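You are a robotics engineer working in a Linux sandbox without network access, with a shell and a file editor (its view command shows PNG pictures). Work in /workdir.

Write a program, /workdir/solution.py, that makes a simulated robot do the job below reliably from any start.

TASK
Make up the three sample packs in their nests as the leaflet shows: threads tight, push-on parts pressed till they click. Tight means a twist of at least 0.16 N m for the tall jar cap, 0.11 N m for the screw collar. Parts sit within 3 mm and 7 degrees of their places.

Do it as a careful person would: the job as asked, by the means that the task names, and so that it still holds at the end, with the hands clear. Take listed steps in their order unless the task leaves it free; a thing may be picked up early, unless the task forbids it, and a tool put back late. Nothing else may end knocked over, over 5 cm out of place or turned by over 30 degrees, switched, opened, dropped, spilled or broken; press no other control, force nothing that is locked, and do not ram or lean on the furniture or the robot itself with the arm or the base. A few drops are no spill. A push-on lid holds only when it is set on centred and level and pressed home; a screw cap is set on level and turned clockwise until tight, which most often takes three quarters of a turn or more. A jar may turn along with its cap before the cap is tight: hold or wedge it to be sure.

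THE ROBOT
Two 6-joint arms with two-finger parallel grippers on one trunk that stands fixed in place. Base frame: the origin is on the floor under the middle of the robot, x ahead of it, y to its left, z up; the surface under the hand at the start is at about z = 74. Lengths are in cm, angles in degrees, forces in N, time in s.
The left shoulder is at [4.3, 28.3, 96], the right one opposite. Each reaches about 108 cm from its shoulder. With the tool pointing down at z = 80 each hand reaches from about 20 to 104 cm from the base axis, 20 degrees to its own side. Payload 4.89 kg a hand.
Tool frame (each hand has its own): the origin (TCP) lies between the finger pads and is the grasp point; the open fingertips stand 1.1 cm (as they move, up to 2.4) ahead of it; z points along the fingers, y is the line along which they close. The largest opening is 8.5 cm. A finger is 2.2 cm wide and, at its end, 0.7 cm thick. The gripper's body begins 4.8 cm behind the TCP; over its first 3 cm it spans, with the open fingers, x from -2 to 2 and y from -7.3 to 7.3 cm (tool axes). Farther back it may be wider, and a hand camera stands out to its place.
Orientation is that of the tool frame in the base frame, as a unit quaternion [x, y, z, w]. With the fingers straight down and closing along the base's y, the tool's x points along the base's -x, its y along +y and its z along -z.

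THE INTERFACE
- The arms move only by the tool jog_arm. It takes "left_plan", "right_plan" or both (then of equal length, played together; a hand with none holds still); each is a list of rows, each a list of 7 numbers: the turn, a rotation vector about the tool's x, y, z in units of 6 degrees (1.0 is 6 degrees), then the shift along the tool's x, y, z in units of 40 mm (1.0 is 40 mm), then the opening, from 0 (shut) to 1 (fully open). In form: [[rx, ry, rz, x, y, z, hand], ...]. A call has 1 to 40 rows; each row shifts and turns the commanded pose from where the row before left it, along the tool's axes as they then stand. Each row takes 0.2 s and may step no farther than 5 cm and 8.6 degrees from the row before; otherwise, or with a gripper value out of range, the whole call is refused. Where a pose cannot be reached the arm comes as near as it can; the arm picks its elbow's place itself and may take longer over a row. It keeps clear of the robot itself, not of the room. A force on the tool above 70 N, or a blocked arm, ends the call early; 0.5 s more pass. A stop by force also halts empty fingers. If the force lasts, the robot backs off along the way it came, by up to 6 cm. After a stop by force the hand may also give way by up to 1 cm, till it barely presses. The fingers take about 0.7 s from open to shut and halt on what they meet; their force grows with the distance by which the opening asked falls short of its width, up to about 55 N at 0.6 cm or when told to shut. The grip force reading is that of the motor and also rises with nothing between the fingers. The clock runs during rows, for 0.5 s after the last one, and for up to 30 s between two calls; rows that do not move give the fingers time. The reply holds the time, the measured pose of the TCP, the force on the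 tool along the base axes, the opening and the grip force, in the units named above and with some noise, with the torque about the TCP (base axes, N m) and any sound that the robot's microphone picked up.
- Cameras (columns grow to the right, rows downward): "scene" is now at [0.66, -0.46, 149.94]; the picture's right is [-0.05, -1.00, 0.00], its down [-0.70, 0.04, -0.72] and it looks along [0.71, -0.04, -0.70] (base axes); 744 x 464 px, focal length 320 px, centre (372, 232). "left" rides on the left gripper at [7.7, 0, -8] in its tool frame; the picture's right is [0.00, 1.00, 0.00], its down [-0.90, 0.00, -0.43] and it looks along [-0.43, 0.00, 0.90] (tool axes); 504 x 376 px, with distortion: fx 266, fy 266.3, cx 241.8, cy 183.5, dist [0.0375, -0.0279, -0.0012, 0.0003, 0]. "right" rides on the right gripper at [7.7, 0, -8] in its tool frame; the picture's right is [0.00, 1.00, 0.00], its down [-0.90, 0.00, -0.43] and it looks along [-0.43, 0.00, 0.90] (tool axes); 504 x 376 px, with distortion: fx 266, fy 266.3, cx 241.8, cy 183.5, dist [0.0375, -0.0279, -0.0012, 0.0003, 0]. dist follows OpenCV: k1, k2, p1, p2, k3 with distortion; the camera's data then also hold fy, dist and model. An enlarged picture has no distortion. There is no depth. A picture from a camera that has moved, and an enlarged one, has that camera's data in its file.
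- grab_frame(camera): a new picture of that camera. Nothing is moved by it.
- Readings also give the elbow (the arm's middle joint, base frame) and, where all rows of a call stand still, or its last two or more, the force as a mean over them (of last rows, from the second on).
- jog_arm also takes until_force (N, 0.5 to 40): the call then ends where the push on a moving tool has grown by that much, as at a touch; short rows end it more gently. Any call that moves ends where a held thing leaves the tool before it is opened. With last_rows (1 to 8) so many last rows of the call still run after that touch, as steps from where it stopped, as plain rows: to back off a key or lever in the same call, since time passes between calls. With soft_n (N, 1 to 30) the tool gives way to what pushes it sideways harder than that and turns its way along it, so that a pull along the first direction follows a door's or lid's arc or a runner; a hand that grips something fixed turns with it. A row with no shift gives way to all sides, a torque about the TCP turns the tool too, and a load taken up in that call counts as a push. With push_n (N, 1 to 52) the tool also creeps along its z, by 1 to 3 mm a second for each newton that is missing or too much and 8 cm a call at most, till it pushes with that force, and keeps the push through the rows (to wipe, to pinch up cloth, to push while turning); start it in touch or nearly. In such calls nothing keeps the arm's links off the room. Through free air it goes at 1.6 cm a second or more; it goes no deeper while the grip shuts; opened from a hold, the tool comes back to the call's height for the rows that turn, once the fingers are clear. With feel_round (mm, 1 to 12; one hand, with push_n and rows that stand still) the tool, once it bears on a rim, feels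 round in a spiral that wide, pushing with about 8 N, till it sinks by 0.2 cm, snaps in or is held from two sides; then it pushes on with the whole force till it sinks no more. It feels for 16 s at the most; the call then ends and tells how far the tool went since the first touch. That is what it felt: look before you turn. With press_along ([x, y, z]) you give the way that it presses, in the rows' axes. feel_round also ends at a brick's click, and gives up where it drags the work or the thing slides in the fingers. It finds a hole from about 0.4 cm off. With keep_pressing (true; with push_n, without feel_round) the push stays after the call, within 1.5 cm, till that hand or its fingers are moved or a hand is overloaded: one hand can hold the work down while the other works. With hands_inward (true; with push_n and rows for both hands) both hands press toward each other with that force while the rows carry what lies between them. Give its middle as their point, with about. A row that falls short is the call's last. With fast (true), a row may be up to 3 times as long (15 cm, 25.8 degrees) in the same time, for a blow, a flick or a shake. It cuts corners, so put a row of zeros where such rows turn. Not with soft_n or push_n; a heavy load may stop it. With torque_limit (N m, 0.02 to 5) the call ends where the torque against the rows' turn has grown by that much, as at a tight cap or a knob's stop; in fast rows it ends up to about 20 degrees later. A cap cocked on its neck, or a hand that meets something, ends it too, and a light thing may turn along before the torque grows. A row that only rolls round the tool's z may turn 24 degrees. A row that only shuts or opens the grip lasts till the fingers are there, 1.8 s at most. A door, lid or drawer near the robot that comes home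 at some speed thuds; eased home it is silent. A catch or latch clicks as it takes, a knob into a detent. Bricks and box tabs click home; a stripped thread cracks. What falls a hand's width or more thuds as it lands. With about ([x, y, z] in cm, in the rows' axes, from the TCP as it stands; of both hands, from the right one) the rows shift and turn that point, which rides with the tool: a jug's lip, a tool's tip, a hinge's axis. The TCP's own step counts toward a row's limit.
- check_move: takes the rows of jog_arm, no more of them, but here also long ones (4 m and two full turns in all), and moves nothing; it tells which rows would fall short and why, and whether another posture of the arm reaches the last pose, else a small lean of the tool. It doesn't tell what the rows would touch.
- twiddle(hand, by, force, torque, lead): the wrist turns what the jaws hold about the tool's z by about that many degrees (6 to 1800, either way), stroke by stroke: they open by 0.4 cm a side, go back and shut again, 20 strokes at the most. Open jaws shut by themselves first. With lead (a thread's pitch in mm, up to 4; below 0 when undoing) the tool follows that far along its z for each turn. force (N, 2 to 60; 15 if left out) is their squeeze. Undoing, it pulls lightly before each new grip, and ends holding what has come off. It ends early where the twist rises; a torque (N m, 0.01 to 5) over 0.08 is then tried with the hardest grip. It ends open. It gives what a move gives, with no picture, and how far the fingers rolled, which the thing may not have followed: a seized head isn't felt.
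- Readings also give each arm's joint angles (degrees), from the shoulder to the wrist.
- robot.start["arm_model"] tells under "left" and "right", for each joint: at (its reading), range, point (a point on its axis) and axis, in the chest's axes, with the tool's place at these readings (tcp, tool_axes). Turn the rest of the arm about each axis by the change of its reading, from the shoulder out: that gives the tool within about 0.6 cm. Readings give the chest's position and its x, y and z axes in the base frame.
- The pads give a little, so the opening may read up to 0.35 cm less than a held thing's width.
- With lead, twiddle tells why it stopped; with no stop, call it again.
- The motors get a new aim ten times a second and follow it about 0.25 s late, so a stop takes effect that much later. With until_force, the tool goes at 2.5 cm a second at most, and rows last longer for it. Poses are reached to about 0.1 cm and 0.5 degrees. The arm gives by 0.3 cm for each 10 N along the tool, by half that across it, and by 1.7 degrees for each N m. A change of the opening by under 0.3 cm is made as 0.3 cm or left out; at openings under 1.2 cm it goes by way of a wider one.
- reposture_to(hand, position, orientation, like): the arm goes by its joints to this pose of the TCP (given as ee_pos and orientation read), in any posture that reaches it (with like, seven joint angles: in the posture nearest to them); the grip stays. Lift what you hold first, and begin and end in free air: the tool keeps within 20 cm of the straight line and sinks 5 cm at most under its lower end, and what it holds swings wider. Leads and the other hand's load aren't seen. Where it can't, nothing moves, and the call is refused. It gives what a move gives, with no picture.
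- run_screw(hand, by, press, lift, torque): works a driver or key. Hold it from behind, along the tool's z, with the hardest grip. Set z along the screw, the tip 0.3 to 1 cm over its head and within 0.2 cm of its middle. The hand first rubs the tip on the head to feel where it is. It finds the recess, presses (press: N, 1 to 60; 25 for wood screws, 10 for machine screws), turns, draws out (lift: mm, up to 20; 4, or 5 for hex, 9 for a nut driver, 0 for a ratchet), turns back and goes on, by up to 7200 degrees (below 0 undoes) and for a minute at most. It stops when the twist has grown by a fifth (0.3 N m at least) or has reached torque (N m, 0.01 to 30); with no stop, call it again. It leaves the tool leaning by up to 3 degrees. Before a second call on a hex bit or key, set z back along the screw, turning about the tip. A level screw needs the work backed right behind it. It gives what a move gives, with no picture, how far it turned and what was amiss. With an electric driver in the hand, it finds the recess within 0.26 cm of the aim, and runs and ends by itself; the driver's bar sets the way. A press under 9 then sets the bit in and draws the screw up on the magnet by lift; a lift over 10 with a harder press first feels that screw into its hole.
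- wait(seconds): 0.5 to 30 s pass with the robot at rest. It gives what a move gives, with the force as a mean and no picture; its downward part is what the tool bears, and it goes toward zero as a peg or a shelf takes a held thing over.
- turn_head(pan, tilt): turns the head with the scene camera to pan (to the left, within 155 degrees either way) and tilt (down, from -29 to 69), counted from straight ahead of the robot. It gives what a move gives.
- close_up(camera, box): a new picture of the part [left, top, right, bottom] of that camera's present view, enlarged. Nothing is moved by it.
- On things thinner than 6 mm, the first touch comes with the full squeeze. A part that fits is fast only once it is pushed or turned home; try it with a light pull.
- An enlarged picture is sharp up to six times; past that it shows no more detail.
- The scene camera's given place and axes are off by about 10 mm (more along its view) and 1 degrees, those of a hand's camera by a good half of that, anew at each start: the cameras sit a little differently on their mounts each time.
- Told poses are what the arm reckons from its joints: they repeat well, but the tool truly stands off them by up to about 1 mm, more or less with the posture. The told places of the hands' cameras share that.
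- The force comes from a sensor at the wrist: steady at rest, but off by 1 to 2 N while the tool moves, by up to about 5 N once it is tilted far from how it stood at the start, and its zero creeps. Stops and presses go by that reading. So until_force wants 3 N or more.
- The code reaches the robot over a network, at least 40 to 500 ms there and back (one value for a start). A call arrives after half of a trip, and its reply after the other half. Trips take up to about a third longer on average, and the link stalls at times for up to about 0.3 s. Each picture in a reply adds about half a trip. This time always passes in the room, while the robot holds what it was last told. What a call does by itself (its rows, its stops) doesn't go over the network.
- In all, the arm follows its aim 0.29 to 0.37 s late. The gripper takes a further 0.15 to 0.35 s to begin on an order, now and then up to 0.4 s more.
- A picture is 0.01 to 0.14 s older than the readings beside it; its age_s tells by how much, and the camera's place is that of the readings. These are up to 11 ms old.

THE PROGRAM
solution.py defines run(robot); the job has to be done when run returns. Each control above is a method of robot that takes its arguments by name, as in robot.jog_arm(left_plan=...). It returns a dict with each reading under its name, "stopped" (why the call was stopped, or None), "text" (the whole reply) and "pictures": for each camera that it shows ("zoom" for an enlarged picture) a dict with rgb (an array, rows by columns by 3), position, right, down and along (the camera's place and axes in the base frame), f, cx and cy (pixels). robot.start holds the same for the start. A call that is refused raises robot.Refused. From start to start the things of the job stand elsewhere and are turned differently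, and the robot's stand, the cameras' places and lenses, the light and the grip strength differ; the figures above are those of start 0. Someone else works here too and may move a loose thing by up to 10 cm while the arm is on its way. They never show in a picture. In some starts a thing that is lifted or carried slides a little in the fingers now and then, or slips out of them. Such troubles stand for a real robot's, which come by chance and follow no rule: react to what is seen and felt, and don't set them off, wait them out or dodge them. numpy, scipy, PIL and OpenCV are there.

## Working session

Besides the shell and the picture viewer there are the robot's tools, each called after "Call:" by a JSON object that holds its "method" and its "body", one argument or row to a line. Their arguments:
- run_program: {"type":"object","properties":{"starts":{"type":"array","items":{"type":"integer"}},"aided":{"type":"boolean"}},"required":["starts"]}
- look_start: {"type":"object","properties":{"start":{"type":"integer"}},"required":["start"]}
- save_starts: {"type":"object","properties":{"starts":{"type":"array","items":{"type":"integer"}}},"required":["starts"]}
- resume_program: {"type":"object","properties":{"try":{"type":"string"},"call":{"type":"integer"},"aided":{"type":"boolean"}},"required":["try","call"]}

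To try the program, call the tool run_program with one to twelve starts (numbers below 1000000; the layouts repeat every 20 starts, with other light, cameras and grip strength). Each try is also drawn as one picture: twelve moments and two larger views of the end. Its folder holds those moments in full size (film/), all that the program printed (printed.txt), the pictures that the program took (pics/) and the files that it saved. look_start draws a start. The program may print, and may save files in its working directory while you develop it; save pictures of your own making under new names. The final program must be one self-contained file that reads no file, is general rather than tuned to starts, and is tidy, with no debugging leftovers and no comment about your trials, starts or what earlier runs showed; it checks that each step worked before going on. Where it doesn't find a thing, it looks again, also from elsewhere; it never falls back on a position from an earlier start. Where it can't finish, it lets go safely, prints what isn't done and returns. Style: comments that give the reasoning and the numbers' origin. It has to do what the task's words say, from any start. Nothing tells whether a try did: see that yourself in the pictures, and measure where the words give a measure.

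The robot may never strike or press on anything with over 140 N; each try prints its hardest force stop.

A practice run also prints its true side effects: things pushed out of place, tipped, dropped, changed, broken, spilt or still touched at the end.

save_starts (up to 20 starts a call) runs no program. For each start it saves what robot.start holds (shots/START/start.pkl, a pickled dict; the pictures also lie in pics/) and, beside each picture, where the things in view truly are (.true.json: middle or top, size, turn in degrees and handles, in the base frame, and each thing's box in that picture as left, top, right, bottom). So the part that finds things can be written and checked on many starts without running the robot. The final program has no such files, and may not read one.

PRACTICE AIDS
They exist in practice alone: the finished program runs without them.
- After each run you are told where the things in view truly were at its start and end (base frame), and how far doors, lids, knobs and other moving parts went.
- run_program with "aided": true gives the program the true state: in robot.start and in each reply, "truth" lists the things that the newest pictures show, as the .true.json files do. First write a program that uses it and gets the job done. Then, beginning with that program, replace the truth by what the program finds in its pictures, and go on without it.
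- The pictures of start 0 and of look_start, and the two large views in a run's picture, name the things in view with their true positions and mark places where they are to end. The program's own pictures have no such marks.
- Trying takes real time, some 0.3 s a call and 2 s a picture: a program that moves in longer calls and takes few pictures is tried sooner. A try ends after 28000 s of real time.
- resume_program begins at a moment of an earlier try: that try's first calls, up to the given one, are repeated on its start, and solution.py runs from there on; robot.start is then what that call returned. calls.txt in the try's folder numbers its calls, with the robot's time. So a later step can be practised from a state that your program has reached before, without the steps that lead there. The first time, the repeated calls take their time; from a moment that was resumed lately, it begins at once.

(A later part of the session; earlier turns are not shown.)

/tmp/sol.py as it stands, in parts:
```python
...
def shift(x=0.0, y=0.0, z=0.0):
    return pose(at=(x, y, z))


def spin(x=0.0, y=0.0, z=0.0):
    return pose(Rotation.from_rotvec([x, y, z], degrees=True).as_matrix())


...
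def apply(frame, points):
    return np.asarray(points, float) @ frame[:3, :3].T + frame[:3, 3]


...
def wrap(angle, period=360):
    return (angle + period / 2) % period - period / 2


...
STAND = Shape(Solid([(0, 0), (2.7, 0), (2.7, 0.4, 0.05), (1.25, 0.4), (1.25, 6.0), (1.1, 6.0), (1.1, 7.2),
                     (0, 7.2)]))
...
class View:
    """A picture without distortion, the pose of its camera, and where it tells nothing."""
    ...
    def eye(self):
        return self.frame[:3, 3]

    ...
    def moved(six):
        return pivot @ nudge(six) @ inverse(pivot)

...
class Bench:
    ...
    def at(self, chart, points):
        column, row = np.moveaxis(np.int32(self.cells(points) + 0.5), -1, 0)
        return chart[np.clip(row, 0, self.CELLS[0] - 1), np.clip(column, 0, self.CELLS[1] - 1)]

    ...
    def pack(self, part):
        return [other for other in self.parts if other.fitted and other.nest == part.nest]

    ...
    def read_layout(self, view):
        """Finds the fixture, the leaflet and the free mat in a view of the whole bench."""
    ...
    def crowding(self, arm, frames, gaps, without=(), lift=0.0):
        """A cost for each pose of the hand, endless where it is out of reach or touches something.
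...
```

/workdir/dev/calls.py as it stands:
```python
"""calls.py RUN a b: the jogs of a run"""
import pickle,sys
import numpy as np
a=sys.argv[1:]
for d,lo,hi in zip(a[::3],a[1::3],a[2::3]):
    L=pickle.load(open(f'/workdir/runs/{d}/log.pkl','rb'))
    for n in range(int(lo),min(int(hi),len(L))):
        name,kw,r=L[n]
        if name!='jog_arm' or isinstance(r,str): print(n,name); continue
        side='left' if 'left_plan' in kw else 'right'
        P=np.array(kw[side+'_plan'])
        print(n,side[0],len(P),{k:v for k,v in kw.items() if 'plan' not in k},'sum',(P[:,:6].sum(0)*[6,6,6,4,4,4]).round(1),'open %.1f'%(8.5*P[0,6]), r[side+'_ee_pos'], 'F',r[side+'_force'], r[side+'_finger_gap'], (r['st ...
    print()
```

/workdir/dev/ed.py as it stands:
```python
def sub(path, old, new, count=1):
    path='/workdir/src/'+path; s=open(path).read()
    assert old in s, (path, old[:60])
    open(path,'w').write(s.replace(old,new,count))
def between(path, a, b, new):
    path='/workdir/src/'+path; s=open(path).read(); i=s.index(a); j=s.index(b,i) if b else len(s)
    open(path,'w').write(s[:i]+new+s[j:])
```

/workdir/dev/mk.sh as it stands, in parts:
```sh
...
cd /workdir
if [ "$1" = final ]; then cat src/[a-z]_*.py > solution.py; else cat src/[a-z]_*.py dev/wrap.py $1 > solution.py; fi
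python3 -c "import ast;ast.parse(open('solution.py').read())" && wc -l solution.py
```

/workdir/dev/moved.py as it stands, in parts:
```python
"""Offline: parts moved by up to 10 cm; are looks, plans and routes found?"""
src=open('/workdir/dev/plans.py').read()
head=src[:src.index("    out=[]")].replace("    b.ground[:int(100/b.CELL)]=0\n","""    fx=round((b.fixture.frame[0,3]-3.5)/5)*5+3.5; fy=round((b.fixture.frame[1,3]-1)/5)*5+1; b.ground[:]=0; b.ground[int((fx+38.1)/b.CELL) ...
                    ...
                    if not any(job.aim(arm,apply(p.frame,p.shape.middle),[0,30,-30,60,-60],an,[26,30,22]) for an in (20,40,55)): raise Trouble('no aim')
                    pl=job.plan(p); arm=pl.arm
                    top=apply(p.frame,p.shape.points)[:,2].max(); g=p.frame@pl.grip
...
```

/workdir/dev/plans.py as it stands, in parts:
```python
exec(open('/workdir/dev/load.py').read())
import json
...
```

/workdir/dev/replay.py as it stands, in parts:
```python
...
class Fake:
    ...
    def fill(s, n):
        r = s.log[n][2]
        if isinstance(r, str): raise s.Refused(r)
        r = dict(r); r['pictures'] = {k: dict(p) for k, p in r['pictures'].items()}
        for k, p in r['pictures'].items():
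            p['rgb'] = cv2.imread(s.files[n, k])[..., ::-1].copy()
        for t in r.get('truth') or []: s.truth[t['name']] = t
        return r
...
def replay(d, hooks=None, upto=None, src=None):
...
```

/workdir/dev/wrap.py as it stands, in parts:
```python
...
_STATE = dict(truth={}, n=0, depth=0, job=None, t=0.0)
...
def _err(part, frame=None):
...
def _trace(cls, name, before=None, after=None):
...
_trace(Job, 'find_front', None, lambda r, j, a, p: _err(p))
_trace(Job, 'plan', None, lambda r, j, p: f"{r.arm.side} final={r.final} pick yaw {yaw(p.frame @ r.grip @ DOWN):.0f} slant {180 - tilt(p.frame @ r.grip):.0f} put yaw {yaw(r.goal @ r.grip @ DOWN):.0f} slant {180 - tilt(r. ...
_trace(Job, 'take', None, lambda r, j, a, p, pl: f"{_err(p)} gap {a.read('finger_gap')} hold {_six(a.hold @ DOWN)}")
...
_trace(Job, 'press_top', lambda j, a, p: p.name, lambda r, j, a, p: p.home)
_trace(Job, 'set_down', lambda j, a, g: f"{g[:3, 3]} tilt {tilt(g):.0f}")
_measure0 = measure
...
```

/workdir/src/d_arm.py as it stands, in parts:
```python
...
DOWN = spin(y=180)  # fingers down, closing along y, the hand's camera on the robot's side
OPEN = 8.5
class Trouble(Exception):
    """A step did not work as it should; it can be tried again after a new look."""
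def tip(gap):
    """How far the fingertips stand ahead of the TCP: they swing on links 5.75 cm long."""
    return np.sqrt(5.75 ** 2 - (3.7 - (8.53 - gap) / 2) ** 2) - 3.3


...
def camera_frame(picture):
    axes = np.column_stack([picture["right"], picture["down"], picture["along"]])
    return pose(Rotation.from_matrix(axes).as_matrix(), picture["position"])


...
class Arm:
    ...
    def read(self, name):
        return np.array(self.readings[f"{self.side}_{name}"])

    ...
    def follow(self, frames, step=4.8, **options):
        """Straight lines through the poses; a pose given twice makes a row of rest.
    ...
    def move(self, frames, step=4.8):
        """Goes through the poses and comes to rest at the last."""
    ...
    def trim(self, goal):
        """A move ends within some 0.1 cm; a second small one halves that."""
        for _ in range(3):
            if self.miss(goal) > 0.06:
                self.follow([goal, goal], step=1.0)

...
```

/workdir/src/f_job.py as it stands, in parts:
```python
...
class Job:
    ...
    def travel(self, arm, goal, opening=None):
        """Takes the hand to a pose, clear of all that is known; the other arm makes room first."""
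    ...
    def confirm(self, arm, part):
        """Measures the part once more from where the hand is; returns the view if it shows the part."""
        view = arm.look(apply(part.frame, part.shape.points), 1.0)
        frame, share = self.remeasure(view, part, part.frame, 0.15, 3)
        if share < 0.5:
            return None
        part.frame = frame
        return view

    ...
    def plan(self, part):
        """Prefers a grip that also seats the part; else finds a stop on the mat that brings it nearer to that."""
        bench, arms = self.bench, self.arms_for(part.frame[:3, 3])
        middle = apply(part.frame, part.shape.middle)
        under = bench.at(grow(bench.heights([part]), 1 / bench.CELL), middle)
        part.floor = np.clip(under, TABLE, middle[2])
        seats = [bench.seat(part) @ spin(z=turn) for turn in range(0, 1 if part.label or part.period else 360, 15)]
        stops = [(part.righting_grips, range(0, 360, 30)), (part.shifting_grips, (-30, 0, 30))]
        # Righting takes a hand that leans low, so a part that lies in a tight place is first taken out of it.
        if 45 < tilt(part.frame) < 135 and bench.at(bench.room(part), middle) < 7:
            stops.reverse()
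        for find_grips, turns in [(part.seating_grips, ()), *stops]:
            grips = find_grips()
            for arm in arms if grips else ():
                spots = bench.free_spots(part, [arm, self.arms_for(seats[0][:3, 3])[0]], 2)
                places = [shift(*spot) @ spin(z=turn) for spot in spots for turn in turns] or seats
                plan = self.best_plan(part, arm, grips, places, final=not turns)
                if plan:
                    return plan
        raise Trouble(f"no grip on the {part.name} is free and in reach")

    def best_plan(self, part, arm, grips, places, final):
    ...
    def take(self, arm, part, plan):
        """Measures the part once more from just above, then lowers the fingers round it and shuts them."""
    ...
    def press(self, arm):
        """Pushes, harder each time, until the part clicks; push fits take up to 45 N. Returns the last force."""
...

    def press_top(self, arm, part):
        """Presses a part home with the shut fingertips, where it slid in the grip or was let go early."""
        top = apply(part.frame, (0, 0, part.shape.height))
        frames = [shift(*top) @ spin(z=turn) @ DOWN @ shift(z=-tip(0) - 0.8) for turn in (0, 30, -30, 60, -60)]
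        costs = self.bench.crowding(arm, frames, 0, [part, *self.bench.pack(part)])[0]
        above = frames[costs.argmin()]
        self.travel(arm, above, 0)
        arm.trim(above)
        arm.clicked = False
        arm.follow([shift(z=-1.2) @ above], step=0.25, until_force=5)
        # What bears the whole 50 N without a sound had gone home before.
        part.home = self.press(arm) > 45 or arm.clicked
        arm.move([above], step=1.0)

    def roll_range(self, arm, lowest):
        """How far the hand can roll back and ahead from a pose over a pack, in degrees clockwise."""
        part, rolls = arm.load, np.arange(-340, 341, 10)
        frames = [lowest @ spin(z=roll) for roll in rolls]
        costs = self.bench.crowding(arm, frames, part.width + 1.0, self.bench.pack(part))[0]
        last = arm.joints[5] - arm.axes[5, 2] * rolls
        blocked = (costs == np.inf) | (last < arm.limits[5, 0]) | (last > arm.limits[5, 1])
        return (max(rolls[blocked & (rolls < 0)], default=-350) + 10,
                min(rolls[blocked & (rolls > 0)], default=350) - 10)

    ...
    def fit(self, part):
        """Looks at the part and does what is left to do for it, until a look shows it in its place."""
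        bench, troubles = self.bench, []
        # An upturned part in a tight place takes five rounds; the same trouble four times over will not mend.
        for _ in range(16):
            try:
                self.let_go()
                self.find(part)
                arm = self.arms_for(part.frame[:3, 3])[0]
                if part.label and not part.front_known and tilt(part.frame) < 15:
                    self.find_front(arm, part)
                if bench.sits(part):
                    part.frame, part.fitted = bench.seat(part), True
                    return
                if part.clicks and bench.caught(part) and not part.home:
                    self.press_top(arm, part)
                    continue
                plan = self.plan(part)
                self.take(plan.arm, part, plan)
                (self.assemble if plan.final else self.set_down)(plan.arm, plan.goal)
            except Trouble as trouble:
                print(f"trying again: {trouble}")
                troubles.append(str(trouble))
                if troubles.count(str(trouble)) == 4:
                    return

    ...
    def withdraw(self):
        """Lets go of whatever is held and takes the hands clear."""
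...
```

```bash
cd /workdir; export OPENBLAS_NUM_THREADS=1; cat > /tmp/e.py <<'E'
exec(open('/workdir/dev/ed.py').read())
between('f_job.py','    def press_top(self, arm, part):','    def roll_range','''    def touch(self, arm, part):
        """Sets the shut fingertips down on the middle of a part; returns the pose that they came from."""
        x, y, _ = apply(part.frame, part.shape.middle)
        top = shift(x, y, apply(part.frame, part.shape.points)[:, 2].max() + 0.8 + tip(0))
        frames = [top @ spin(z=turn) @ DOWN for turn in (0, 30, -30, 60, -60, 90, -90)]
        costs = self.bench.crowding(arm, frames, 0, [part, *self.bench.pack(part)])[0]
        if costs.min() == np.inf:
            raise Trouble(f"the hand cannot get at the {part.name}")
        above = frames[costs.argmin()]
        self.travel(arm, above, 0)
        arm.trim(above)
        arm.follow([shift(z=-1.6) @ above], step=0.25, until_force=4)
        return above

    def press_top(self, arm, part):
        """Presses a part home with the fingertips, where it slid in the grip or was let go early."""
        arm.clicked = False
        above = self.touch(arm, part)
        # What bears the whole 50 N without a sound had gone home before.
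        part.home = self.press(arm) > 45 or arm.clicked
        arm.move([above], step=1.0)

    def drag(self, arm, part):
        """Draws a part that no grip can take 4 cm into the open; the pads hold better than the mat."""
        outline, room = apply(part.frame, part.shape.points), np.minimum(self.bench.room(part), 4)
        way = max((apply(spin(z=turn), (4, 0, 0)) for turn in range(0, 360, 15)),
                  key=lambda way: self.bench.at(room, np.vstack([outline + way / 2, outline + way])).mean())
        above, part.upset = self.touch(arm, part), True
        arm.follow([shift(*way) @ arm.frame], step=0.3, push_n=3)
        part.frame = shift(*way) @ part.frame
        arm.move([shift(*way) @ above], step=0.5)

''')
sub('f_job.py','''        raise Trouble(f"no grip on the {part.name} is free and in reach")
''','''        return None
''')
sub('f_job.py','''                plan = self.plan(part)
                self.take(''','''                plan = self.plan(part)
                if plan is None:
                    self.drag(arm, part)
                    continue
                self.take(''')
E
python3 /tmp/e.py
python3 - <<'E'
for f in ('dev/wrap.py',):
    s=open(f).read()
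    s=s.replace('''lambda r, j, p: f"{r.arm.side} final''','''lambda r, j, p: r and f"{r.arm.side} final''')
    s=s.replace("_trace(Job, 'set_down'","_trace(Job, 'drag', lambda j, a, p: _err(p), lambda r, j, a, p: _err(p))\n_trace(Job, 'set_down'")
    open(f,'w').write(s)
for f in ('dev/plans.py','dev/fallen.py'):
    s=open(f).read(); s=s.replace("pl=job.plan(p)","pl=job.plan(p) or _no()"); open(f,'w').write(s)
s=open('dev/moved.py').read(); s=s.replace("pl=job.plan(p);","pl=job.plan(p) or _no();"); open('dev/moved.py','w').write(s)
open('dev/load.py','a').write("def _no(): raise Trouble('no grip')\n")
E
cat > dev/resume.py <<'E'

# ---- dev: takes up an earlier try at a call, with the state that it had; /workdir/dev/resume.txt: RUN CALL PART[,PART..] [upset]
def _resumed(robot):
    g = {}
    exec(open('/workdir/dev/replay.py').read().split('def source')[0], g)
    d, n, names, *flags = open('/workdir/dev/resume.txt').read().split()
    d, n = '/workdir/runs/' + d, int(n)
    f = g['Fake'](d)
    now, robot.start = robot.start, f.start
    job = Job(robot)
    job.readings.update(now)
    _STATE['n'] = n
    b = job.bench
    k = [m for (m, c) in sorted(f.files) if c == 'scene' and m > 0 and f.log[m][0] == 'grab_frame'][0]
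    pic = f.fill(k)['pictures']['scene']
    recs = [r for r in _pickle.load(open(d + '/recs.pkl', 'rb')) if r['n'] <= n]
    b.read_layout(View(pic, camera_frame(pic)))
    job.scene_error = shift(*(recs[-1]['frames']['fixture'] - b.fixture.frame)[:2, 3])
    b.mat[:] = 0
    b.read_layout(View(pic, job.scene_error @ camera_frame(pic)))
    for t in [b.fixture, b.leaflet, b.stand, *b.parts]:
        t.frame = recs[-1]['frames'][t.name]
        if t.name in recs[-1]['fitted']:
            t.fitted = True
    if b.dip_pump.fitted or 'empty' in flags:
        b.stand.shape = STAND
    for arm in job.arms:
        r = [r for r in recs if r['side'] == arm.side]
        arm.mount = r[-1]['mount']
        p = dict(r[0]['pic'], rgb=cv2.imread(f.files[r[0]['n'], 'zoom'])[..., ::-1].copy())
        arm.mat = View(p, np.eye(4)).mat
        arm.opening = min(round(float(arm.read('finger_gap')), 1), OPEN)
    job.active = next(a for a in job.arms if a.side == recs[-1]['side'])
    other = next(a for a in job.arms if a is not job.active)
    other.move([other.parking])
    for i, name in enumerate(names.split(',')):
        part = next(p for p in b.parts if p.name.endswith(name))
        part.upset = 'upset' in flags and i == 0
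        job.fit(part)
    job.withdraw()


_plain_run = _resumed
E
echo "024_start20 146 bottle upset" > dev/resume.txt; echo "024_start20 148 bottle upset" > dev/resume.txt; dev/mk.sh dev/resume.py; python3 dev/moved.py 0
```

```text
2069 solution.py
0 78.5 49 ["(square bottle 1 [100. -17.] ['via slant 15'])", "(square bottle 2 [102. -19.] ['via slant 25'])", "(square bottle 3 [ 98. -29.] ['via slant 5'])", "(sealing disc 1 [102.  34.] ['via slant 25'])", "(sealing disc 2 [107.  42.] ['via slant 25'])", "(sealing disc 3 [99. 49.] ['via slant 5'])"]
```

Call:
{"method": "resume_program", "body": {
  "try": "024_start20",
  "call": 148,
  "aided": true
}}

```text
start 20: the program ran to its end; ended at 608 s after 84 calls; force stops 0; side effects: none; picture: runs/028_start20/film.png
truly, at the start (base frame, cm): square jar middle [65.2, -4.5, 76.3], turned -47.0 degrees; refill pod middle [73.9, 32.5, 76.2], turned -28.0 degrees; sealing disc middle [97.5, 39.3, 75.0], turned -149.0 degrees; square bottle middle [94.3, -22.4, 78.0], turned 22.0 degrees; dip tube pump middle [82.9, -17.7, 79.2], turned -65.0 degrees; airless barrel middle [79.3, -39.3, 77.9], turned 155.0 degrees; follower piston middle [69.5, -13.6, 74.8], turned 4.0 degrees; tall jar cap middle [60.9, 15.8, 75.5], turned 42.0 degrees; screw collar middle [59.8, -22.8, 74.9], turned 29.0 degrees; spout head middle [86.1, -32.6, 75.0], turned 25.0 degrees; airless pump middle [72.5, -45.2, 75.8], turned 143.0 degrees; airless actuator middle [90.5, 40.4, 74.8], turned 143.0 degrees; blue overcap middle [85.5, 32.0, 75.5], turned 84.0 degrees; dip tube stand middle [82.9, -17.7, 77.6], turned -65.0 degrees
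truly, at the end (base frame, cm): square jar middle [78.5, 9.6, 77.7], turned -90.0 degrees; refill pod middle [73.9, 32.5, 76.2], turned -28.0 degrees; sealing disc middle [97.5, 39.3, 75.0], turned -149.0 degrees; square bottle middle [78.5, 0.9, 79.4], turned -90.0 degrees; dip tube pump middle [82.9, -17.7, 79.2], turned -65.0 degrees; airless barrel middle [79.3, -39.3, 77.9], turned 155.0 degrees; follower piston middle [69.5, -13.6, 74.8], turned 4.0 degrees; tall jar cap middle [60.9, 15.8, 75.5], turned 42.0 degrees; screw collar middle [59.8, -22.8, 74.9], turned 29.0 degrees; spout head middle [86.1, -32.6, 75.0], turned 25.0 degrees; airless pump middle [72.5, -45.2, 75.8], turned 143.0 degrees; airless actuator middle [90.5, 40.4, 74.8], turned 143.0 degrees; blue overcap middle [85.5, 32.0, 75.5], turned 84.0 degrees
163: trying again: the left arm did not get where it should
```

```bash
cd /workdir; grep -v "measure ->\|study ->" runs/028_start20/trace.txt | cut -c1-200 | head -30; python3 dev/calls.py 028_start20 9 18
```

```text
[ 149  360.9] fit =========== square bottle
[ 157  384.6]   look_round -> True square bottle at [85.57  3.75 75.91] yaw -3 tilt 90 ERR [-0.03 -0.15  0.01] yaw 90 truetilt 90
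[ 157  384.6]   plan -> None
[ 157  384.6]   drag square bottle at [85.57  3.75 75.91] yaw -3 tilt 90 ERR [-0.03 -0.15  0.01] yaw 90 truetilt 90
[ 159  408.7]     jog 7 {'until_force': 4} z 80.19 F [-0.3, -1.3, 1.1] Tz 0.03 gap 0.0 stopped in row 7 (left hand): the force on the tool changed by as much 
[ 160  412.2]     jog 14 {'push_n': 3} z 80.21 F [-1.5, -1.4, 3.8] Tz 0.02 gap 0.0  
[ 161  413.7]   drag -> square bottle at [89.57  3.75 75.91] yaw -3 tilt 90 ERR [ 0.47 -0.15  0.01] yaw 90 truetilt 90
trying again: the left arm did not get where it should
[ 171  438.6]   look_round -> True square bottle at [89.09  3.79 75.89] yaw -2 tilt 90 ERR [-0.01 -0.11 -0.01] yaw 91 truetilt 90
[ 171  438.6]   plan -> left final=False pick yaw 87 slant 5 put yaw 30 slant 5 tilt 90 open 5.4 goal [63.46 -4.   75.91]
[ 175  462.3]     jog 6 {'until_force': 8} z 78.11 F [0.4, -1.1, 0.0] Tz 0.02 gap 5.41  
[ 176  463.8]   take -> square bottle at [89.03  3.84 75.81] yaw -2 tilt 91 ERR [-0.07 -0.06 -0.09] yaw 90 truetilt 90 gap 3.81 hold [ -3.25  -0.01   2.01 -72.83 -73.16  66.88]
[ 176  463.8]   set_down [63.46 -4.   75.91] tilt 90
[ 178  467.6]     check_hold -> True square bottle at [59.99 -5.82 77.85] yaw -59 tilt 90 ERR [-0.01 -0.02 -0.05] yaw 91 truetilt 89 hold [-3.24  0.05  1.96]
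[ 180  471.4]     jog 12 {'until_force': 4} z 78.13 F [0.0, -1.2, 1.5] Tz 0.01 gap 3.81 stopped in row 8 (left hand): the force on the tool changed by as much 
[ 192  500.2]   look_round -> True square bottle at [60.08 -6.01 75.93] yaw -61 tilt 90 ERR [-0.02 -0.01  0.03] yaw 90 truetilt 90
[ 192  500.2]   plan -> right final=False pick yaw 29 slant 45 put yaw 30 slant 45 tilt 0 open 5.4 goal [63. -3. 74.]
[ 196  527.3]     jog 7 {'until_force': 8} z 77.71 F [0.1, -2.9, 0.0] Tz 0.22 gap 5.44  
[ 197  529.5]   take -> square bottle at [59.97 -6.04 75.96] yaw -63 tilt 90 ERR [-0.13 -0.04  0.06] yaw 88 truetilt 90 gap 3.84 hold [ -2.37  -0.03   4.85 -34.96 -35.39  85.26]
[ 197  529.5]   set_down [63. -3. 74.] tilt 0
[ 199  535.9]     check_hold -> True square bottle at [62.88 -3.07 79.94] yaw -59 tilt 2 ERR [-0.02  0.03 -0.06] yaw 89 truetilt 0 hold [-2.28  0.15  5.08]
[ 201  539.5]     jog 16 {'until_force': 4} z 79.2 F [0.5, 1.7, 0.8] Tz 0.13 gap 3.84 stopped in row 8 (right hand): the force on the tool changed by as muc 
[ 205  547.6]   look_round -> True square bottle at [63.06 -3.11 78.02] yaw 30 tilt 0 ERR [ 0.06 -0.01  0.02] yaw -179 truetilt 0
[ 213  567.7]   find_front -> square bottle at [63.01 -3.1  78.  ] yaw -152 tilt 0 ERR [ 0.01  0.   -0.  ] yaw -1 truetilt 0
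[ 213  567.7]   plan -> right final=True pick yaw -62 slant 0 put yaw 90 slant 0 tilt 0 open 5.4 goal [78.47  0.89 75.4 ]
[ 217  576.4]     jog 9 {'until_force': 8} z 80.72 F [-0.2, -0.1, -0.8] Tz 0.0 gap 5.41  
[ 221  581.6]   take -> square bottle at [63.07 -3.08 77.97] yaw -153 tilt 0 ERR [-0.03 -0.08 -0.03] yaw -1 truetilt 0 gap 3.81 hold [ 0.03  0.03  6.78  0.13  0.56 90.52]
[ 223  587.8]     check_hold -> True square bottle at [78.47  0.8  82.33] yaw 1 tilt 0 ERR [-0.03 -0.   -0.07] yaw -0 truetilt 0 hold [0.01 0.06 6.75]
[ 223  587.8]   line_up -> [ 0.04 -0.02  0.  ]
[ 227  594.5]     jog 10 {'until_force': 5} z 82.15 F [0.0, 0.8, -0.7] Tz 0.0 gap 3.81 stopped in row 10 (right hand): the force on the tool changed by as mu 
9 close_up
10 l 19 {} sum [ 0.1  0.3 90.  -3.6  3.4  1.4] open 0.0 [85.57, 3.8, 81.05] F [-0.4, -0.7, -0.3] 0.0  
11 l 7 {'until_force': 4} sum [ 0.   0.1  0.1  0.  -0.1  1.6] open 0.0 [85.56, 3.79, 80.19] F [-0.3, -1.3, 1.1] 0.0 stopped in row 7 (left hand): the force on the tool changed by as much as was asked; the c 
12 l 14 {'push_n': 3} sum [ 0.  0.  0. -4. -0.  0.] open 0.0 [89.65, 3.83, 80.21] F [-1.5, -1.4, 3.8] 0.0  
13 l 4 {} sum [ 0.   0.1  0.1  0.1 -0.1 -0.8] open 0.0 [89.57, 3.72, 80.94] F [0.5, -1.8, 0.1] 0.0  
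14 l 4 {} sum [ 0.   0.   0.   0.  -0.  -4.7] open 0.0 [89.41, 3.85, 84.45] F [-0.4, -0.6, 0.3] 0.0  ['left hand out of reach, approached as far as the arm can: row 2 (row 2: joint 3 at its end (1 is at the shoulder); short by 1.2 cm and 0.0 degrees)']
15 l 3 {} sum [-0.5  0.5 -0.  -0.2 -0.1 -1.2] open 0.0 [89.31, 3.81, 84.87] F [-0.2, -0.7, -0.1] 0.0  ['left hand out of reach, approached as far as the arm can: row 1 (row 1: joint 3 at its end (1 is at the shoulder); short by 0.8 cm and 1.0 degrees)']
16 l 13 {} sum [ -0.5 -10.   -0.3  -0.9  -0.3  -9.3] open 8.5 [89.59, 3.55, 95.01] F [-0.4, -1.3, 0.8] 8.51  
17 close_up
```

```bash
cd /workdir; wc -l src/*.py; ls runs | tail -8; cat dev/mk.sh
```

```text
  226 src/a_geom.py
  227 src/b_parts.py
  282 src/c_view.py
  208 src/d_arm.py
  272 src/e_bench.py
  648 src/f_job.py
 1863 total
025_start43
025_start44
025_start51
025_start54
025_start59
026_start43
027_start43
028_start20
#!/bin/bash
# dev build: src + wrapper; "final": src only
cd /workdir
if [ "$1" = final ]; then cat src/[a-z]_*.py > solution.py; else cat src/[a-z]_*.py dev/wrap.py $1 > solution.py; fi
python3 -c "import ast;ast.parse(open('solution.py').read())" && wc -l solution.py
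```

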